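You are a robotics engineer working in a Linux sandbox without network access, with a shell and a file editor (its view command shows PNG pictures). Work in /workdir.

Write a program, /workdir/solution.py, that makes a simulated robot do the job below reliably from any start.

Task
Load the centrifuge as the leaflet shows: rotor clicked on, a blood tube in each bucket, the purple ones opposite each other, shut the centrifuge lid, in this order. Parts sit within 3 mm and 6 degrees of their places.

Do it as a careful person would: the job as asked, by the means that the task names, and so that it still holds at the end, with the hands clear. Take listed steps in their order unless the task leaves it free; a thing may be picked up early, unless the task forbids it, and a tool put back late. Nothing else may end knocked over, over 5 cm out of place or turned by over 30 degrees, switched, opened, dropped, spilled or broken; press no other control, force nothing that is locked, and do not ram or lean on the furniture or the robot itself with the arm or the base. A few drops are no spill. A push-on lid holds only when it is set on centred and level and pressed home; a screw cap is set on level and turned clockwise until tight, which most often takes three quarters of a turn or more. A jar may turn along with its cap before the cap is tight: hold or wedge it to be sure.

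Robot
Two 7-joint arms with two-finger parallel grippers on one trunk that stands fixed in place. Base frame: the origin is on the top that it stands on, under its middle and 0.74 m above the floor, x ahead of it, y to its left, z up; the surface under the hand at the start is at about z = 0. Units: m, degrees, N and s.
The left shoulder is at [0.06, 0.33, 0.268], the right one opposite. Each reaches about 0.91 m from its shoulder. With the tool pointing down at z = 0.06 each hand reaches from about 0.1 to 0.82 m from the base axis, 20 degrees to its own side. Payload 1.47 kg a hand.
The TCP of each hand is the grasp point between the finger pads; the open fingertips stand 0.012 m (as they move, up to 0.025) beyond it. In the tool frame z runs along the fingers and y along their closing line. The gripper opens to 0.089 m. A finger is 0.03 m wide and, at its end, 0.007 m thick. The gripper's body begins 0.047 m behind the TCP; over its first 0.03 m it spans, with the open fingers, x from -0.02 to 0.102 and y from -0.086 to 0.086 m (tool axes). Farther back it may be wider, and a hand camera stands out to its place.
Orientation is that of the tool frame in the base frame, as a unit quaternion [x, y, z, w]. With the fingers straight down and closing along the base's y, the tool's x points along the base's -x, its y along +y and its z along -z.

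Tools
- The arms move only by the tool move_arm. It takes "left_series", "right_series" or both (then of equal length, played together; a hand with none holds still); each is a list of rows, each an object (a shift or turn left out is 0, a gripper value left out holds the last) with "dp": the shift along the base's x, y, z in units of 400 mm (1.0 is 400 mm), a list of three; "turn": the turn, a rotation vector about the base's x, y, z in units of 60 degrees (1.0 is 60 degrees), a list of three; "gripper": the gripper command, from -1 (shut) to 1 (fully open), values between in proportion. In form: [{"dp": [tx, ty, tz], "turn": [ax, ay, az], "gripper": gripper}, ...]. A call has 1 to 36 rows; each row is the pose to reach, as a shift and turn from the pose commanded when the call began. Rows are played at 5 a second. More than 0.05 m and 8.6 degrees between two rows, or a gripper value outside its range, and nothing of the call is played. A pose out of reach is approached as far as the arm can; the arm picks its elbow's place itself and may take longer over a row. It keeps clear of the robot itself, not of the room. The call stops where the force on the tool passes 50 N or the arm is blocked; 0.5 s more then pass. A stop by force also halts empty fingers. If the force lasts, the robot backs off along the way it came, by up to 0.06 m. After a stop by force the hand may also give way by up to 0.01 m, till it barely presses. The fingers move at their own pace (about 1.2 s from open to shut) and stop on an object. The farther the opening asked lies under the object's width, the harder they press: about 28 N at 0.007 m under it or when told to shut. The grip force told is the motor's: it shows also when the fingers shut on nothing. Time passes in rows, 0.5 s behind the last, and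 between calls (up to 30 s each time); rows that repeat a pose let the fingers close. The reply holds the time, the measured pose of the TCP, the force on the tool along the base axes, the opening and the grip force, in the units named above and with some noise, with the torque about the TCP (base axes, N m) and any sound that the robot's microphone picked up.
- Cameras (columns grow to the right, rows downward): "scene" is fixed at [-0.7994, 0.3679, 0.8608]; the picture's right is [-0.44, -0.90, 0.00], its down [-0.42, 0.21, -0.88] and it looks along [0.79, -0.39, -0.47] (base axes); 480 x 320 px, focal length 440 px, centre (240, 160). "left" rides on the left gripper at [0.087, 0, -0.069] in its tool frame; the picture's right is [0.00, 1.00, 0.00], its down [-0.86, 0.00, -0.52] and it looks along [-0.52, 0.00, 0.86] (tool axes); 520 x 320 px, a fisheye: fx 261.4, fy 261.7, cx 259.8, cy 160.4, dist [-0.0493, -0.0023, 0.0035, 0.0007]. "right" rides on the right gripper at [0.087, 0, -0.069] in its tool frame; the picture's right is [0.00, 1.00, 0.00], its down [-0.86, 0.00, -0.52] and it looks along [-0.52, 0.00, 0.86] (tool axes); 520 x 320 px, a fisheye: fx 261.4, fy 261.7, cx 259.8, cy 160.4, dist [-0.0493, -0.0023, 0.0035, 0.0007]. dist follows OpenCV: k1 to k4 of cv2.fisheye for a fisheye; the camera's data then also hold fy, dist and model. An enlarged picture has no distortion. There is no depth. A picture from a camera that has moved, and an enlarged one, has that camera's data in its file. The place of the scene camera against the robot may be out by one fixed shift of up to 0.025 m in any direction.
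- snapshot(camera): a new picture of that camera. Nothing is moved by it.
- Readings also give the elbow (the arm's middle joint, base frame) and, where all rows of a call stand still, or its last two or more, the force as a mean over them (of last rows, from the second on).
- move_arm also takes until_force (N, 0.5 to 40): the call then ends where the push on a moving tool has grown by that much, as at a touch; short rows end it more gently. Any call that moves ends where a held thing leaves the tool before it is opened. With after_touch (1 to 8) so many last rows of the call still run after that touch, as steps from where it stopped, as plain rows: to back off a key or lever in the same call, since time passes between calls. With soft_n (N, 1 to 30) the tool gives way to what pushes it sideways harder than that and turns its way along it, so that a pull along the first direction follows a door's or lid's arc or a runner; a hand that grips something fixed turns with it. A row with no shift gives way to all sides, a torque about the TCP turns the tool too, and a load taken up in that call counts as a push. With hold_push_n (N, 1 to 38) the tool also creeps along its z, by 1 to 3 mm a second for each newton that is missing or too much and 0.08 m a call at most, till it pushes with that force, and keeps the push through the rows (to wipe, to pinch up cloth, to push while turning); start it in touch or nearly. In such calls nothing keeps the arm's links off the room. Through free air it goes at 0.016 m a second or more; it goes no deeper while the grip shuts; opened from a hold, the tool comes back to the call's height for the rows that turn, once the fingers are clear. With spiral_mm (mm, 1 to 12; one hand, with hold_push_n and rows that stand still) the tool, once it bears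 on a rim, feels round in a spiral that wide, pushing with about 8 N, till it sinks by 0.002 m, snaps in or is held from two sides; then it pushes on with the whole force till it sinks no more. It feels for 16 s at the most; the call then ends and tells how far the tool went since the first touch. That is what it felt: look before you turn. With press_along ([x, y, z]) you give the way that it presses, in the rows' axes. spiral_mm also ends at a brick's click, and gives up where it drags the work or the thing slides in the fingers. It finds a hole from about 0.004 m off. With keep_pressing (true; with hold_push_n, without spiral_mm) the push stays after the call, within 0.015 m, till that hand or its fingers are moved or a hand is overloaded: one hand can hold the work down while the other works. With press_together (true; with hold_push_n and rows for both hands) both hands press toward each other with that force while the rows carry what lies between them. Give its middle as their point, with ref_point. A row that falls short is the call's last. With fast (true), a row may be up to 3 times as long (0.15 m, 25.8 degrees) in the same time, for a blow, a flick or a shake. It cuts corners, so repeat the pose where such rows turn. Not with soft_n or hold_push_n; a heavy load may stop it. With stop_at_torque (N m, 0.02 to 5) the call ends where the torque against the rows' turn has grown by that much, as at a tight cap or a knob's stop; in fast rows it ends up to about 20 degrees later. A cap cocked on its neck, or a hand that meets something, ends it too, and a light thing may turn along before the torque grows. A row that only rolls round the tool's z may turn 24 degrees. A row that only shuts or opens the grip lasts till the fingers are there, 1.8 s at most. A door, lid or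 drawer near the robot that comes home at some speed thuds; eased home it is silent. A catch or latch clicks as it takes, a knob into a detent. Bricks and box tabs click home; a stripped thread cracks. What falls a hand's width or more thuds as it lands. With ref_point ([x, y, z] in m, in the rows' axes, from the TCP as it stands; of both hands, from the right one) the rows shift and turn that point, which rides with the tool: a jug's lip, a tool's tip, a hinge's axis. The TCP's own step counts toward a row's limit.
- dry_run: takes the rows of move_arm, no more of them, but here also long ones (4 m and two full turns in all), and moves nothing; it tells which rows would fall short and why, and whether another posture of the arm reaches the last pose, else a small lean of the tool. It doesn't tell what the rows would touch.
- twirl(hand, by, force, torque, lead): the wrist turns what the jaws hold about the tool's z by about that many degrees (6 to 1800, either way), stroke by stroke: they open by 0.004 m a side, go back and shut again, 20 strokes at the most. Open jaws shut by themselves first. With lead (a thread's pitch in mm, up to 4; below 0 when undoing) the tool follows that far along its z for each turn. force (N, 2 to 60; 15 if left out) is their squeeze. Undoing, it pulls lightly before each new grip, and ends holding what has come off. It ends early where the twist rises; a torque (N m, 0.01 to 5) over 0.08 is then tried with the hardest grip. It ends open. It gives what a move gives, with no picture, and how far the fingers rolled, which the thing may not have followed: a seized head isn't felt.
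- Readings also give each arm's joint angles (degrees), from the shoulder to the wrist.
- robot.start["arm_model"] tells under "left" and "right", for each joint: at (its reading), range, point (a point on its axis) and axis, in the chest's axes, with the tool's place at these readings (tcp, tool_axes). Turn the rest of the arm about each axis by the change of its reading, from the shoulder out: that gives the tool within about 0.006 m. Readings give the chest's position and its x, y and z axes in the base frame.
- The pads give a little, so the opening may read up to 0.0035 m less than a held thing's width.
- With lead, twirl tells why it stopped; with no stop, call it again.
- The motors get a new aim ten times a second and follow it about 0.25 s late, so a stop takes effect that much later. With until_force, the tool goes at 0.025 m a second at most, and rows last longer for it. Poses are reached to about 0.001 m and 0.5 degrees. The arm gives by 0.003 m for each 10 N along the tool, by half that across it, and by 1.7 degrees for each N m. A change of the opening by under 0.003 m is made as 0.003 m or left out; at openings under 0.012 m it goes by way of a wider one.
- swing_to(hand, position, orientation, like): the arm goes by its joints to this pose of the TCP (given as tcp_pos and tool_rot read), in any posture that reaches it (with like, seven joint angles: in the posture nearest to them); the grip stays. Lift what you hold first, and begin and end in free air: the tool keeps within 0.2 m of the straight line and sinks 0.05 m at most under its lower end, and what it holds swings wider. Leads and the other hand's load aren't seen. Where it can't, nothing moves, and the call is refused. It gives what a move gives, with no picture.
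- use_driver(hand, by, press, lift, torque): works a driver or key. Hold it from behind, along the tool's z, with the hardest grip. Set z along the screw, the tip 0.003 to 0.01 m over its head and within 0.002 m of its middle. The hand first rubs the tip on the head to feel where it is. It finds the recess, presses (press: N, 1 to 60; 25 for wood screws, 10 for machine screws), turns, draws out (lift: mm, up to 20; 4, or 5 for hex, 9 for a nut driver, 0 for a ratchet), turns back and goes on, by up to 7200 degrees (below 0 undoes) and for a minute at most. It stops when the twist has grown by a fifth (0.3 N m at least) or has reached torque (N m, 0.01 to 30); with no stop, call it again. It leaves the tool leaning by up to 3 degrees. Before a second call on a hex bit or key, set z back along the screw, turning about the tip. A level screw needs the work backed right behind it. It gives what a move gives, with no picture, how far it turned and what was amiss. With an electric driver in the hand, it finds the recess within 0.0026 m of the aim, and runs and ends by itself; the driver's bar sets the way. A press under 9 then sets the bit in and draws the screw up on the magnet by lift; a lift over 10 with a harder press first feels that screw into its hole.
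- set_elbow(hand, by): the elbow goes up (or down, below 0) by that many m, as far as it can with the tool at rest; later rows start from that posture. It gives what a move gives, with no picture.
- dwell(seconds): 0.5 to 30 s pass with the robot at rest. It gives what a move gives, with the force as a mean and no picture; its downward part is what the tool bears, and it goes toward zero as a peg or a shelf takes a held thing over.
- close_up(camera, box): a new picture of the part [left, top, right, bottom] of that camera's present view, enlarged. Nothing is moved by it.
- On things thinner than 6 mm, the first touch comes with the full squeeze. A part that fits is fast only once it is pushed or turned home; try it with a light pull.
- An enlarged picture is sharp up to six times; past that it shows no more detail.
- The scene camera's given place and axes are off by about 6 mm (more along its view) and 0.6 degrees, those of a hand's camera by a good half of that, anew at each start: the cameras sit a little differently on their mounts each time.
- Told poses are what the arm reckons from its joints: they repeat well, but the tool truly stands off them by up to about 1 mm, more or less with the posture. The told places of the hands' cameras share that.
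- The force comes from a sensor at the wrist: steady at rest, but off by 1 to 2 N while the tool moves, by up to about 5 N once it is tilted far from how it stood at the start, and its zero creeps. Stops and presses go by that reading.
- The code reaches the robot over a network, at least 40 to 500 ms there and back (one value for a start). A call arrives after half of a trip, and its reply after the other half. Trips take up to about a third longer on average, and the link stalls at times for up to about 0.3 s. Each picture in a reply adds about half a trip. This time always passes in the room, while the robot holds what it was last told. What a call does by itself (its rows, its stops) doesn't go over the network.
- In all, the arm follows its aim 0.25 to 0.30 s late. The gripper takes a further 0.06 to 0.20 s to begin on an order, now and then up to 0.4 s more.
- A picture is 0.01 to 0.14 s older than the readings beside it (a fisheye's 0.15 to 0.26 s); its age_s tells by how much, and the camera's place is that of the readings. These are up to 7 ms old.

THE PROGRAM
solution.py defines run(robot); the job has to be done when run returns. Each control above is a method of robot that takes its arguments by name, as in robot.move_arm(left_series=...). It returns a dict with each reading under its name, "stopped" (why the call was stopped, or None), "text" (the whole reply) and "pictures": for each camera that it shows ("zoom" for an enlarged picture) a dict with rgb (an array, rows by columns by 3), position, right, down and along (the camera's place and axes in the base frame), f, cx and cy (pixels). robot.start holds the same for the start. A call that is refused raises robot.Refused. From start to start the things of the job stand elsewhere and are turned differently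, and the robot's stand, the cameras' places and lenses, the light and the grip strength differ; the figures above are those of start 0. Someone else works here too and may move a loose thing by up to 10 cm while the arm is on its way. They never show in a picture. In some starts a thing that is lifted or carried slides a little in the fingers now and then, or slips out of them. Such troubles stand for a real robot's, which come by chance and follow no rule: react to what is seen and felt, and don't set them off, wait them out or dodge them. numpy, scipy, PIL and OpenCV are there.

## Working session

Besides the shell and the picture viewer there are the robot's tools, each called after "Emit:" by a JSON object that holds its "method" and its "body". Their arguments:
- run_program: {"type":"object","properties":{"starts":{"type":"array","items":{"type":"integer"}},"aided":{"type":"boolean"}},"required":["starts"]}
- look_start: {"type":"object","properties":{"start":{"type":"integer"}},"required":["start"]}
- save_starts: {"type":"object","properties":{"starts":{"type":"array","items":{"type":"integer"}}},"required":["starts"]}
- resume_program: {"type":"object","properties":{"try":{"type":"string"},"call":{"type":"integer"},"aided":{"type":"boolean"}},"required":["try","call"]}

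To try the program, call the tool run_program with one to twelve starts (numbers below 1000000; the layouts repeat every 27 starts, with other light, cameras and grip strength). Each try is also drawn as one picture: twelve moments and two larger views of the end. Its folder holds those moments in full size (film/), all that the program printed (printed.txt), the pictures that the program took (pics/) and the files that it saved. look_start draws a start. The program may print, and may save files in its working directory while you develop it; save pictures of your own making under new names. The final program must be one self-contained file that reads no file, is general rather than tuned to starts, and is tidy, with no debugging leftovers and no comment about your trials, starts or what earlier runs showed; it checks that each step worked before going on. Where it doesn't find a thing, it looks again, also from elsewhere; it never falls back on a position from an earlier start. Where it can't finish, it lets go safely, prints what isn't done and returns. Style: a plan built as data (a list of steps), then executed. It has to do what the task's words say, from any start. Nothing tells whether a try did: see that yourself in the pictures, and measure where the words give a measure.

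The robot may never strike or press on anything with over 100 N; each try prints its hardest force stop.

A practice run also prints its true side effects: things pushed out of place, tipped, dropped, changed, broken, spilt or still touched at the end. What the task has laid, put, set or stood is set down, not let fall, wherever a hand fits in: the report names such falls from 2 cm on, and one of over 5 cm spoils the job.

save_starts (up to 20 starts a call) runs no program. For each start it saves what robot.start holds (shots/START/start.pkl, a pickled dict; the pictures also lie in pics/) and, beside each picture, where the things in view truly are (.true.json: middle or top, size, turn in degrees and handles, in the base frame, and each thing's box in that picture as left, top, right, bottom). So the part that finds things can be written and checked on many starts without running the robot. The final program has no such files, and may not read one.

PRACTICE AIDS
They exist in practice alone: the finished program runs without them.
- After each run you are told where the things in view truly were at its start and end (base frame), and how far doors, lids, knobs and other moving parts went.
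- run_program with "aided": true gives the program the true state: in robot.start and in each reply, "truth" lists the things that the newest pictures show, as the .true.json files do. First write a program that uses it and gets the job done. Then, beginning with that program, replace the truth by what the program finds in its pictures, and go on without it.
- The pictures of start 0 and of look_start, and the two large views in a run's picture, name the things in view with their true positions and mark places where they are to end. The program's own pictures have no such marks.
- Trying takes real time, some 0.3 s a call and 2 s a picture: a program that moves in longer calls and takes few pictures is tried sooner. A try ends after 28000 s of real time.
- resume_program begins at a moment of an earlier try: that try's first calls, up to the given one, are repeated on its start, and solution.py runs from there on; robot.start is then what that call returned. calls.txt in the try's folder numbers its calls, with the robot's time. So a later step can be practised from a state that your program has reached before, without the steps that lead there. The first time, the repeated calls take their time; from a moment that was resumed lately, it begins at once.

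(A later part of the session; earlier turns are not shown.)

Emit:
{"method": "run_program", "body": {"starts": [243000,243003,243006,243009,243010,243011,243013,243021]}}

```text
start 243000: the program ran to its end; ended at 1843 s after 844 calls; force stops 0; side effects: none; picture: runs/036_start243000/film.png
truly, at the start (base frame, m): bucket middle [0.063, 0.078, 0.032], turned 139.0 degrees; bucket middle [0.136, 0.089, 0.032], turned -120.0 degrees; bucket middle [0.209, -0.292, 0.032], turned -17.0 degrees; bucket middle [0.002, -0.148, 0.032], turned -55.0 degrees; bucket middle [0.353, 0.135, 0.032], turned -111.0 degrees; bucket middle [0.359, 0.05, 0.032], turned -50.0 degrees; blood tube middle [0.265, 0.015, 0.048], turned -101.0 degrees; blood tube middle [0.196, 0.011, 0.048], turned -76.0 degrees; blood tube middle [0.272, -0.054, 0.048], turned -51.0 degrees; blood tube middle [0.303, -0.018, 0.048], turned -26.0 degrees; blood tube middle [0.234, -0.022, 0.048], turned -1.0 degrees; blood tube middle [0.228, 0.047, 0.048], turned 24.0 degrees; rotor middle [0.48, -0.423, 0.028], turned -73.0 degrees; centrifuge lid middle [0.493, -0.073, 0.246], turned to 100.0 degrees (shut 0.0, open 100.0)
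truly, at the end (base frame, m): bucket middle [0.063, 0.078, 0.032], turned 139.0 degrees; bucket middle [0.136, 0.089, 0.032], turned -120.0 degrees; bucket middle [0.002, -0.148, 0.032], turned -55.0 degrees; bucket middle [0.353, 0.135, 0.032], turned -111.0 degrees; bucket middle [0.359, 0.05, 0.032], turned -50.0 degrees; blood tube middle [0.265, 0.015, 0.048], turned -101.0 degrees; blood tube middle [0.196, 0.011, 0.048], turned -76.0 degrees; blood tube middle [0.272, -0.054, 0.048], turned -51.0 degrees; blood tube middle [0.303, -0.018, 0.048], turned -26.0 degrees; blood tube middle [0.234, -0.022, 0.048], turned -1.0 degrees; blood tube middle [0.228, 0.047, 0.048], turned 24.0 degrees; rotor middle [0.385, -0.18, 0.108], turned -45.0 degrees; centrifuge lid middle [0.493, -0.073, 0.246], turned to 100.0 degrees (shut 0.0, open 100.0); centrifuge middle [0.378, -0.187, 0.067], turned -45.0 degrees; leaflet middle [0.825, -0.338, 0.133], turned -74.0 degrees
truly, parts that move: centrifuge lid turns from 0 (shut) to 100 (open) degrees: 100 at the start, 100 to 100 on the way, 100 at the end
[844 1843s] b50-844:UUUUASUUU!
[844 1843s] real 3470s cpu 682s

start 243003: the program ran to its end; ended at 1518 s after 818 calls; force stops 0; side effects: none; picture: runs/036_start243003/film.png
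truly, at the start (base frame, m): bucket middle [0.158, -0.157, 0.032], turned -25.0 degrees; bucket middle [0.054, 0.118, 0.032], turned -23.0 degrees; bucket middle [0.196, -0.264, 0.032], turned 76.0 degrees; bucket middle [0.202, -0.114, 0.032], turned 49.0 degrees; bucket middle [0.036, -0.089, 0.032], turned 49.0 degrees; bucket middle [0.313, -0.403, 0.032], turned -170.0 degrees; blood tube middle [0.347, 0.104, 0.048], turned -93.0 degrees; blood tube middle [0.279, 0.091, 0.048], turned -68.0 degrees; blood tube middle [0.362, 0.036, 0.048], turned -43.0 degrees; blood tube middle [0.389, 0.076, 0.048], turned -18.0 degrees; blood tube middle [0.321, 0.064, 0.048], turned 7.0 degrees; blood tube middle [0.305, 0.131, 0.048], turned 32.0 degrees; rotor middle [0.502, -0.427, 0.028], turned -106.0 degrees; centrifuge lid middle [0.493, -0.073, 0.246], turned to 100.0 degrees (shut 0.0, open 100.0)
truly, at the end (base frame, m): bucket middle [0.143, -0.088, 0.012], turned 19.0 degrees; bucket middle [0.054, 0.118, 0.032], turned -23.0 degrees; bucket middle [0.417, -0.217, 0.086], turned 103.0 degrees; bucket middle [0.401, -0.134, 0.086], turned -142.0 degrees; bucket middle [0.432, -0.171, 0.086], turned 86.0 degrees; bucket middle [0.355, -0.143, 0.086], turned 167.0 degrees; blood tube middle [0.433, -0.171, 0.108], turned -60.0 degrees; blood tube middle [0.401, -0.134, 0.108], turned -91.0 degrees; blood tube middle [0.362, 0.036, 0.048], turned -43.0 degrees; blood tube middle [0.389, 0.076, 0.048], turned -18.0 degrees; blood tube middle [0.305, 0.131, 0.048], turned 31.0 degrees; rotor middle [0.385, -0.18, 0.108], turned -50.0 degrees; centrifuge lid middle [0.493, -0.073, 0.246], turned to 100.0 degrees (shut 0.0, open 100.0); centrifuge middle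 [0.378, -0.187, 0.067], turned -45.0 degrees; tube rack middle [0.334, 0.084, 0.023], turned -33.0 degrees; bucket rack middle [0.181, -0.026, 0.02], turned -66.0 degrees
truly, parts that move: centrifuge lid turns from 0 (shut) to 100 (open) degrees: 100 at the start, 100 to 100 on the way, 100 at the end
[818 1518s] b58-236:APPSPPSRU+ b236-293:UPU+ b293-379:UPUR+ b379-420:U+ r420-644:USPSUU! p644-746:RSR+ r746-818:UR+
[818 1518s] real 2793s cpu 333s

start 243006: the program ran to its end; ended at 1487 s after 745 calls; force stops 1, the hardest at 50 N; side effects: none; picture: runs/036_start243006/film.png
truly, at the start (base frame, m): bucket middle [0.105, -0.021, 0.032], turned 114.0 degrees; bucket middle [0.031, -0.21, 0.032], turned 30.0 degrees; bucket middle [0.267, -0.45, 0.032], turned -15.0 degrees; bucket middle [0.41, 0.02, 0.032], turned 135.0 degrees; bucket middle [0.095, -0.223, 0.032], turned 62.0 degrees; bucket middle [0.344, 0.104, 0.032], turned 152.0 degrees; blood tube middle [0.276, -0.049, 0.048], turned -101.0 degrees; blood tube middle [0.207, -0.052, 0.048], turned -76.0 degrees; blood tube middle [0.282, -0.118, 0.048], turned -51.0 degrees; blood tube middle [0.314, -0.082, 0.048], turned -26.0 degrees; blood tube middle [0.244, -0.085, 0.048], turned -1.0 degrees; blood tube middle [0.239, -0.016, 0.048], turned 24.0 degrees; rotor middle [0.549, -0.596, 0.028], turned 135.0 degrees; centrifuge lid middle [0.493, -0.143, 0.246], turned to 100.0 degrees (shut 0.0, open 100.0)
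truly, at the end (base frame, m): bucket middle [0.105, -0.021, 0.032], turned 114.0 degrees; bucket middle [0.031, -0.21, 0.032], turned 30.0 degrees; bucket middle [0.267, -0.45, 0.032], turned -15.0 degrees; bucket middle [0.41, 0.02, 0.032], turned 135.0 degrees; bucket middle [0.196, -0.2, 0.012], turned -178.0 degrees; bucket middle [0.344, 0.104, 0.032], turned 152.0 degrees; blood tube middle [0.276, -0.049, 0.048], turned -101.0 degrees; blood tube middle [0.207, -0.052, 0.048], turned -76.0 degrees; blood tube middle [0.282, -0.118, 0.048], turned -51.0 degrees; blood tube middle [0.314, -0.082, 0.048], turned -26.0 degrees; blood tube middle [0.244, -0.085, 0.048], turned -1.0 degrees; blood tube middle [0.239, -0.016, 0.048], turned 24.0 degrees; rotor middle [0.385, -0.251, 0.108], turned 75.0 degrees; centrifuge lid middle [0.493, -0.143, 0.246], turned to 100.0 degrees (shut 0.0, open 100.0); bucket rack middle [0.137, -0.114, 0.02], turned -44.0 degrees; tube rack middle [0.26, -0.067, 0.023], turned -41.0 degrees
truly, parts that move: centrifuge lid turns from 0 (shut) to 100 (open) degrees: 100 at the start, 100 to 100 on the way, 100 at the end
[745 1487s] b51-745:PUSUUAUUA!
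[745 1487s] real 2728s cpu 538s

start 243009: the program ran to its end; ended at 698 s after 494 calls; force stops 0; side effects: none; picture: runs/036_start243009/film.png
truly, at the start (base frame, m): bucket middle [0.036, 0.072, 0.032], turned -136.0 degrees; bucket middle [0.108, -0.167, 0.032], turned 112.0 degrees; bucket middle [0.343, 0.084, 0.032], turned -94.0 degrees; bucket middle [0.217, 0.154, 0.032], turned 157.0 degrees; bucket middle [0.186, -0.313, 0.032], turned 37.0 degrees; bucket middle [0.234, -0.284, 0.032], turned 137.0 degrees; blood tube middle [0.24, 0.053, 0.048], turned -107.0 degrees; blood tube middle [0.171, 0.057, 0.048], turned -82.0 degrees; blood tube middle [0.239, -0.016, 0.048], turned -57.0 degrees; blood tube middle [0.274, 0.016, 0.048], turned -32.0 degrees; blood tube middle [0.205, 0.02, 0.048], turned -7.0 degrees; blood tube middle [0.206, 0.09, 0.048], turned 18.0 degrees; rotor middle [0.512, -0.435, 0.028], turned 107.0 degrees; centrifuge lid middle [0.493, -0.073, 0.246], turned to 100.0 degrees (shut 0.0, open 100.0)
truly, at the end (base frame, m): bucket middle [0.036, 0.072, 0.032], turned -136.0 degrees; bucket middle [0.352, -0.146, 0.086], turned -92.0 degrees; bucket middle [0.343, 0.084, 0.032], turned -94.0 degrees; bucket middle [0.399, -0.134, 0.086], turned 145.0 degrees; bucket middle [0.673, -0.531, 0.012], turned -128.0 degrees; bucket middle [0.432, -0.168, 0.086], turned 76.0 degrees; blood tube middle [0.239, 0.053, 0.048], turned -107.0 degrees; blood tube middle [0.17, 0.057, 0.048], turned -82.0 degrees; blood tube middle [0.353, -0.146, 0.108], turned 13.0 degrees; blood tube middle [0.399, -0.134, 0.108], turned 124.0 degrees; blood tube middle [0.204, 0.02, 0.048], turned -7.0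 degrees; blood tube middle [0.433, -0.169, 0.108], turned -24.0 degrees; rotor middle [0.385, -0.18, 0.108], turned 135.0 degrees; centrifuge lid middle [0.493, -0.073, 0.246], turned to 100.0 degrees (shut 0.0, open 100.0); centrifuge middle [0.378, -0.187, 0.067], turned -45.0 degrees; bucket rack middle [0.148, -0.071, 0.02], turned -45.0 degrees
truly, parts that move: centrifuge lid turns from 0 (shut) to 100 (open) degrees: 100 at the start, 100 to 100 on the way, 100 at the end
[494 697s] b49-132:SR! b132-169:U+ b169-236:RU+ b236-280:U+ r280-411:UUUUAR+ p411-456:R+ r456-494:U+
[494 697s] real 1247s cpu 98s

start 243010: the program ran to its end; ended at 894 s after 575 calls; force stops 0; side effects: none; picture: runs/036_start243010/film.png
truly, at the start (base frame, m): bucket middle [0.428, -0.219, 0.032], turned 162.0 degrees; bucket middle [0.281, -0.242, 0.032], turned 19.0 degrees; bucket middle [0.265, -0.189, 0.032], turned -68.0 degrees; bucket middle [0.111, 0.21, 0.032], turned -176.0 degrees; bucket middle [0.068, -0.042, 0.032], turned 81.0 degrees; bucket middle [0.078, -0.137, 0.032], turned 173.0 degrees; blood tube middle [0.161, 0.082, 0.048], turned -63.0 degrees; blood tube middle [0.109, 0.037, 0.048], turned -38.0 degrees; blood tube middle [0.209, 0.032, 0.048], turned -13.0 degrees; blood tube middle [0.211, 0.08, 0.048], turned 12.0 degrees; blood tube middle [0.159, 0.035, 0.048], turned 37.0 degrees; blood tube middle [0.111, 0.085, 0.048], turned 62.0 degrees; rotor middle [0.676, -0.197, 0.028], turned -170.0 degrees; centrifuge lid middle [0.45, 0.148, 0.246], turned to 100.0 degrees (shut 0.0, open 100.0)
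truly, at the end (base frame, m): bucket middle [0.427, 0.037, 0.086], turned 179.0 degrees; bucket middle [0.386, -0.182, 0.012], turned -70.0 degrees; bucket middle [0.268, -0.183, 0.032], turned -65.0 degrees; bucket middle [0.402, -0.004, 0.086], turned 143.0 degrees; bucket middle [0.068, -0.042, 0.032], turned 81.0 degrees; bucket middle [0.498, -0.005, 0.086], turned 96.0 degrees; blood tube middle [0.427, 0.037, 0.108], turned -136.0 degrees; blood tube middle [0.499, -0.005, 0.108], turned 51.0 degrees; blood tube middle [0.209, 0.031, 0.048], turned -12.0 degrees; blood tube middle [0.211, 0.079, 0.048], turned 13.0 degrees; blood tube middle [0.403, -0.004, 0.108], turned 163.0 degrees; blood tube middle [0.112, 0.085, 0.048], turned 72.0 degrees; rotor middle [0.45, -0.004, 0.108], turned -121.0 degrees; centrifuge lid middle [0.45, 0.148, 0.246], turned to 100.0 degrees (shut 0.0, open 100.0); centrifuge middle [0.45, -0.014, 0.067], turned 0.0 degrees; bucket rack middle [0.205, -0.094, 0.02], turned 0.0 degrees
truly, parts that move: centrifuge lid turns from 0 (shut) to 100 (open) degrees: 100 at the start, 100 to 100 on the way, 100 at the end
[575 894s] b53-111:UR+ b111-258:SSSS! b258-347:PPUU+ b347-385:R+ r385-466:SUR+ p466-534:SR+ r534-575:U+
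[575 894s] real 1656s cpu 132s

start 243011: the program ran to its end; ended at 2518 s after 1373 calls; force stops 1, the hardest at 50 N; side effects: none; picture: runs/036_start243011/film.png
truly, at the start (base frame, m): bucket middle [0.284, -0.028, 0.032], turned 175.0 degrees; bucket middle [0.282, 0.063, 0.032], turned -126.0 degrees; bucket middle [0.328, 0.031, 0.032], turned 134.0 degrees; bucket middle [0.406, 0.086, 0.032], turned 136.0 degrees; bucket middle [0.157, -0.007, 0.032], turned 62.0 degrees; bucket middle [0.555, 0.264, 0.032], turned 90.0 degrees; blood tube middle [0.119, 0.179, 0.048], turned -15.0 degrees; blood tube middle [0.117, 0.109, 0.048], turned 10.0 degrees; blood tube middle [0.188, 0.179, 0.048], turned 35.0 degrees; blood tube middle [0.155, 0.214, 0.048], turned 60.0 degrees; blood tube middle [0.153, 0.144, 0.048], turned 85.0 degrees; blood tube middle [0.083, 0.144, 0.048], turned 110.0 degrees; rotor middle [0.586, 0.469, 0.028], turned 138.0 degrees; centrifuge lid middle [0.214, 0.422, 0.246], turned to 100.0 degrees (shut 0.0, open 100.0)
truly, at the end (base frame, m): bucket middle [0.276, 0.329, 0.086], turned 79.0 degrees; bucket middle [0.31, 0.057, 0.012], turned -55.0 degrees; bucket middle [0.365, 0.039, 0.012], turned 97.0 degrees; bucket middle [0.311, 0.361, 0.086], turned 152.0 degrees; bucket middle [0.286, 0.282, 0.086], turned 114.0 degrees; bucket middle [0.621, 0.206, 0.012], turned 83.0 degrees; blood tube middle [0.053, 0.257, 0.007], turned -87.0 degrees; blood tube middle [-0.045, 0.044, 0.007], turned -23.0 degrees; blood tube middle [0.187, 0.178, 0.048], turned 29.0 degrees; blood tube middle [0.155, 0.212, 0.048], turned 59.0 degrees; blood tube middle [0.152, 0.143, 0.048], turned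 89.0 degrees; blood tube middle [0.083, 0.142, 0.048], turned 57.0 degrees; rotor middle [0.322, 0.315, 0.108], turned 162.0 degrees; centrifuge lid middle [0.214, 0.422, 0.246], turned to 100.0 degrees (shut 0.0, open 100.0); tube rack middle [0.135, 0.16, 0.023], turned 44.0 degrees; centrifuge middle [0.329, 0.308, 0.067], turned 45.0 degrees
truly, parts that move: centrifuge lid turns from 0 (shut) to 100 (open) degrees: 100 at the start, 100 to 100 on the way, 100 at the end
[1373 2518s] b50-264:USSRUUAUP! b264-301:U+ b301-346:R+ b346-396:R+ r396-626:UUPSSSSSS! p626-1373:UUURURURU!
[1373 2518s] real 4718s cpu 759s

start 243013: the program ran to its end; ended at 1994 s after 1065 calls; force stops 0; side effects: none; picture: runs/036_start243013/film.png
truly, at the start (base frame, m): bucket middle [0.133, 0.145, 0.032], turned 154.0 degrees; bucket middle [0.093, -0.2, 0.032], turned 70.0 degrees; bucket middle [0.048, -0.115, 0.032], turned 97.0 degrees; bucket middle [0.077, 0.077, 0.032], turned 58.0 degrees; bucket middle [0.295, -0.391, 0.032], turned 75.0 degrees; bucket middle [0.385, 0.081, 0.032], turned 52.0 degrees; blood tube middle [0.238, 0.064, 0.048], turned -103.0 degrees; blood tube middle [0.169, 0.063, 0.048], turned -78.0 degrees; blood tube middle [0.242, -0.006, 0.048], turned -53.0 degrees; blood tube middle [0.275, 0.03, 0.048], turned -28.0 degrees; blood tube middle [0.205, 0.029, 0.048], turned -3.0 degrees; blood tube middle [0.202, 0.098, 0.048], turned 22.0 degrees; rotor middle [0.509, -0.38, 0.028], turned -113.0 degrees; centrifuge lid middle [0.493, -0.073, 0.246], turned to 100.0 degrees (shut 0.0, open 100.0)
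truly, at the end (base frame, m): bucket middle [0.133, 0.145, 0.032], turned 154.0 degrees; bucket middle [0.419, -0.215, 0.086], turned -113.0 degrees; bucket middle [0.432, -0.168, 0.086], turned -113.0 degrees; bucket middle [0.351, -0.146, 0.086], turned 170.0 degrees; bucket middle [0.398, -0.133, 0.086], turned -101.0 degrees; bucket middle [0.385, 0.081, 0.032], turned 52.0 degrees; blood tube middle [0.238, 0.064, 0.048], turned -103.0 degrees; blood tube middle [0.169, 0.063, 0.048], turned -78.0 degrees; blood tube middle [0.312, -0.039, 0.007], turned -5.0 degrees; blood tube middle [0.275, 0.029, 0.048], turned -28.0 degrees; blood tube middle [0.205, 0.029, 0.048], turned -3.0 degrees; blood tube middle [0.202, 0.098, 0.048], turned 22.0 degrees; rotor middle [0.385, -0.18, 0.108], turned -45.0 degrees; centrifuge lid middle [0.493, -0.073, 0.246], turned to 100.0 degrees (shut 0.0, open 100.0)
truly, parts that move: centrifuge lid turns from 0 (shut) to 100 (open) degrees: 100 at the start, 100 to 100 on the way, 100 at the end
[1065 1994s] b50-122:USR+ b122-171:UU+ b171-242:SR+ b242-304:SR+ r304-1065:RURURRRSP!
[1065 1994s] real 3863s cpu 760s

start 243021: the program ran to its end; ended at 1459 s after 874 calls; force stops 0; side effects: none; picture: runs/036_start243021/film.png
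truly, at the start (base frame, m): bucket middle [0.525, 0.52, 0.032], turned 78.0 degrees; bucket middle [0.595, 0.37, 0.032], turned 180.0 degrees; bucket middle [0.125, 0.267, 0.032], turned 155.0 degrees; bucket middle [0.171, 0.483, 0.032], turned -164.0 degrees; bucket middle [0.266, 0.673, 0.032], turned -179.0 degrees; bucket middle [0.313, 0.714, 0.032], turned 2.0 degrees; blood tube middle [0.41, 0.594, 0.048], turned -152.0 degrees; blood tube middle [0.363, 0.645, 0.048], turned -127.0 degrees; blood tube middle [0.36, 0.545, 0.048], turned -102.0 degrees; blood tube middle [0.408, 0.544, 0.048], turned -77.0 degrees; blood tube middle [0.362, 0.595, 0.048], turned -52.0 degrees; blood tube middle [0.411, 0.644, 0.048], turned -27.0 degrees; rotor middle [0.177, 0.057, 0.028], turned -27.0 degrees; centrifuge lid middle [0.497, 0.3, 0.246], turned to 100.0 degrees (shut 0.0, open 100.0)
truly, at the end (base frame, m): bucket middle [0.346, 0.347, 0.086], turned -49.0 degrees; bucket middle [0.387, 0.275, 0.086], turned -123.0 degrees; bucket middle [0.125, 0.267, 0.032], turned 155.0 degrees; bucket middle [0.345, 0.251, 0.086], turned 139.0 degrees; bucket middle [0.386, 0.324, 0.086], turned 52.0 degrees; bucket middle [0.177, 0.058, 0.012], turned 178.0 degrees; blood tube middle [0.409, 0.593, 0.048], turned -152.0 degrees; blood tube middle [0.363, 0.646, 0.048], turned -127.0 degrees; blood tube middle [0.345, 0.251, 0.108], turned 29.0 degrees; blood tube middle [0.387, 0.275, 0.108], turned 105.0 degrees; blood tube middle [0.316, 0.556, 0.007], turned 0.0 degrees; blood tube middle [0.411, 0.643, 0.048], turned -27.0 degrees; rotor middle [0.345, 0.3, 0.108], turned 29.0 degrees; centrifuge lid middle [0.497, 0.3, 0.246], turned to 100.0 degrees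 (shut 0.0, open 100.0); centrifuge middle [0.335, 0.3, 0.067], turned -90.0 degrees; bucket rack middle [0.255, 0.545, 0.02], turned -90.0 degrees
truly, parts that move: centrifuge lid turns from 0 (shut) to 100 (open) degrees: 100 at the start, 100 to 100 on the way, 100 at the end
[874 1459s] b58-202:UUUUUUUUU+ b202-251:UU+ b251-304:R+ b304-361:SU+ r361-428:SSR+ p428-490:SR+ r490-874:UUPUPAAPP!
[874 1459s] real 2737s cpu 408s
```

```bash
cd /workdir/dev; for s in 243006 243011; do echo == $s; python3 lg.py 036:$s | grep -n STOP | cut -c1-250; done; wc -l src/*.py
```

```text
== 243006
55:43 73s r move_ [385.4 -250.9 139.1] F[-1.0 -0.6 0.2] g27.6 6r [0 0 -22]until_force=8 soft_n=3 STOP stopped in row 4 ( head pan, tilt: [-17.2, 54.8]
57:45 80s r move_ [389.4 -251.4 125.8] F[0.0 -0.5 0.8] g27.3 29r [0 0 -28]until_force=30 STOP stopped in row 29  head pan, tilt: [-17.2, 54.8] | heard: snap
59:47 83s r move_ [389.4 -251.4 125.8] F[-0.2 -0.3 0.3] g27.3 9r [0 0 8]until_force=5 STOP stopped in row 4 ( head pan, tilt: [-17.2, 54.8]
661:314 630s l swing [191.8 -280.3 140.4] F[-0.5 -0.5 1.4] g52.4 q[79 31 1 91 -11 54 72] dq3 STOP stopped (left hand): the force on the tool passed its limit at 50 N (the readings are from after the stop); the commanded pose is now the measured one h
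== 243011
52:42 66s l move_ [321.9 310.5 138.6] F[0.4 -0.2 1.6] g27.5 6r [0 0 -22]until_force=8 soft_n=3 STOP stopped in row 5 ( 
54:44 71s l move_ [322.6 310.1 135.9] F[2.2 -2.3 -3.1] g27.5 29r [0 0 -28]until_force=30 STOP stopped in row 14  heard: snap
56:46 73s l move_ [322.6 310.1 135.9] F[0.8 -0.5 0.9] g27.5 9r [0 0 8]until_force=5 STOP stopped in row 2 ( 
133:86 133s l move_ [325.7 63.8 91.3] F[0.1 0.4 2.3] g45.2 21r [0 0 -102]until_force=6 STOP stopped in row 12  
205:119 182s l move_ [289.3 38.9 55.0] F[0.4 -0.1 1.4] g44.9 21r [0 0 -98]until_force=6 STOP stopped in row 19  
505:244 418s l move_ [315.0 97.4 49.3] F[0.2 1.0 1.1] g0.0 23r [0 0 -107]until_force=5 STOP stopped in row 21  
538:258 437s l move_ [391.6 42.6 69.6] F[0.2 -0.4 0.6] g45.6 22r [0 0 -103]until_force=6 STOP stopped in row 16  
598:297 508s r move_ [310.9 356.9 128.0] F[0.4 0.2 1.1] g26.9 13r [0 0 -49]until_force=8 soft_n=3 STOP stopped in row 12  
664:337 571s r move_ [266.4 313.0 155.8] F[0.2 -0.1 -0.4] g26.9 19r [0 0 -72]until_force=8 soft_n=3 STOP stopped in row 19  
666:339 574s r move_ [266.5 312.7 124.1] F[0.3 -0.3 0.5] g26.9 13r [0 0 -49]until_force=8 soft_n=3 STOP stopped in row 10  
667:340 576s r move_ [266.4 312.5 124.0] F[0.5 0.0 0.5] g26.9 6r [0 0 -22]until_force=8 soft_n=3 STOP stopped in row 3 ( 
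668:341 577s r move_ [266.4 312.3 123.7] F[0.7 0.2 0.6] g26.9 6r [0 0 -22]until_force=10 soft_n=3 STOP stopped in row 4 ( 
669:342 578s r move_ [266.4 312.1 123.3] F[0.1 0.2 0.8] g26.9 6r [0 0 -21]until_force=12 soft_n=3 STOP stopped in row 4 ( 
750:390 658s r move_ [274.2 270.7 124.9] F[-0.4 -0.3 1.0] g25.5 12r [0 0 -47]until_force=8 soft_n=3 STOP stopped in row 10  
751:391 659s r move_ [273.8 270.4 124.7] F[-0.5 -0.4 0.7] g25.5 5r [0 0 -19]until_force=8 soft_n=3 STOP stopped in row 3 ( 
752:392 660s r move_ [273.8 270.2 124.3] F[-0.5 -0.4 0.9] g25.5 5r [0 0 -19]until_force=10 soft_n=3 STOP stopped in row 4 ( 
816:433 720s r move_ [-12.7 85.1 33.1] F[0.6 0.4 1.7] g9.9 28r [-131 35 0]until_force=5 STOP stopped in row 18 (right hand): the force on the tool passed its limit at 50 N (the readings are from after the stop); the commanded pose is now the m stops 
   180 src/1_base.py
   284 src/2_arm.py
   581 src/3_see.py
   110 src/4_hand.py
   173 src/5_bench.py
   248 src/6_ways.py
   653 src/7_job.py
  2229 total
```

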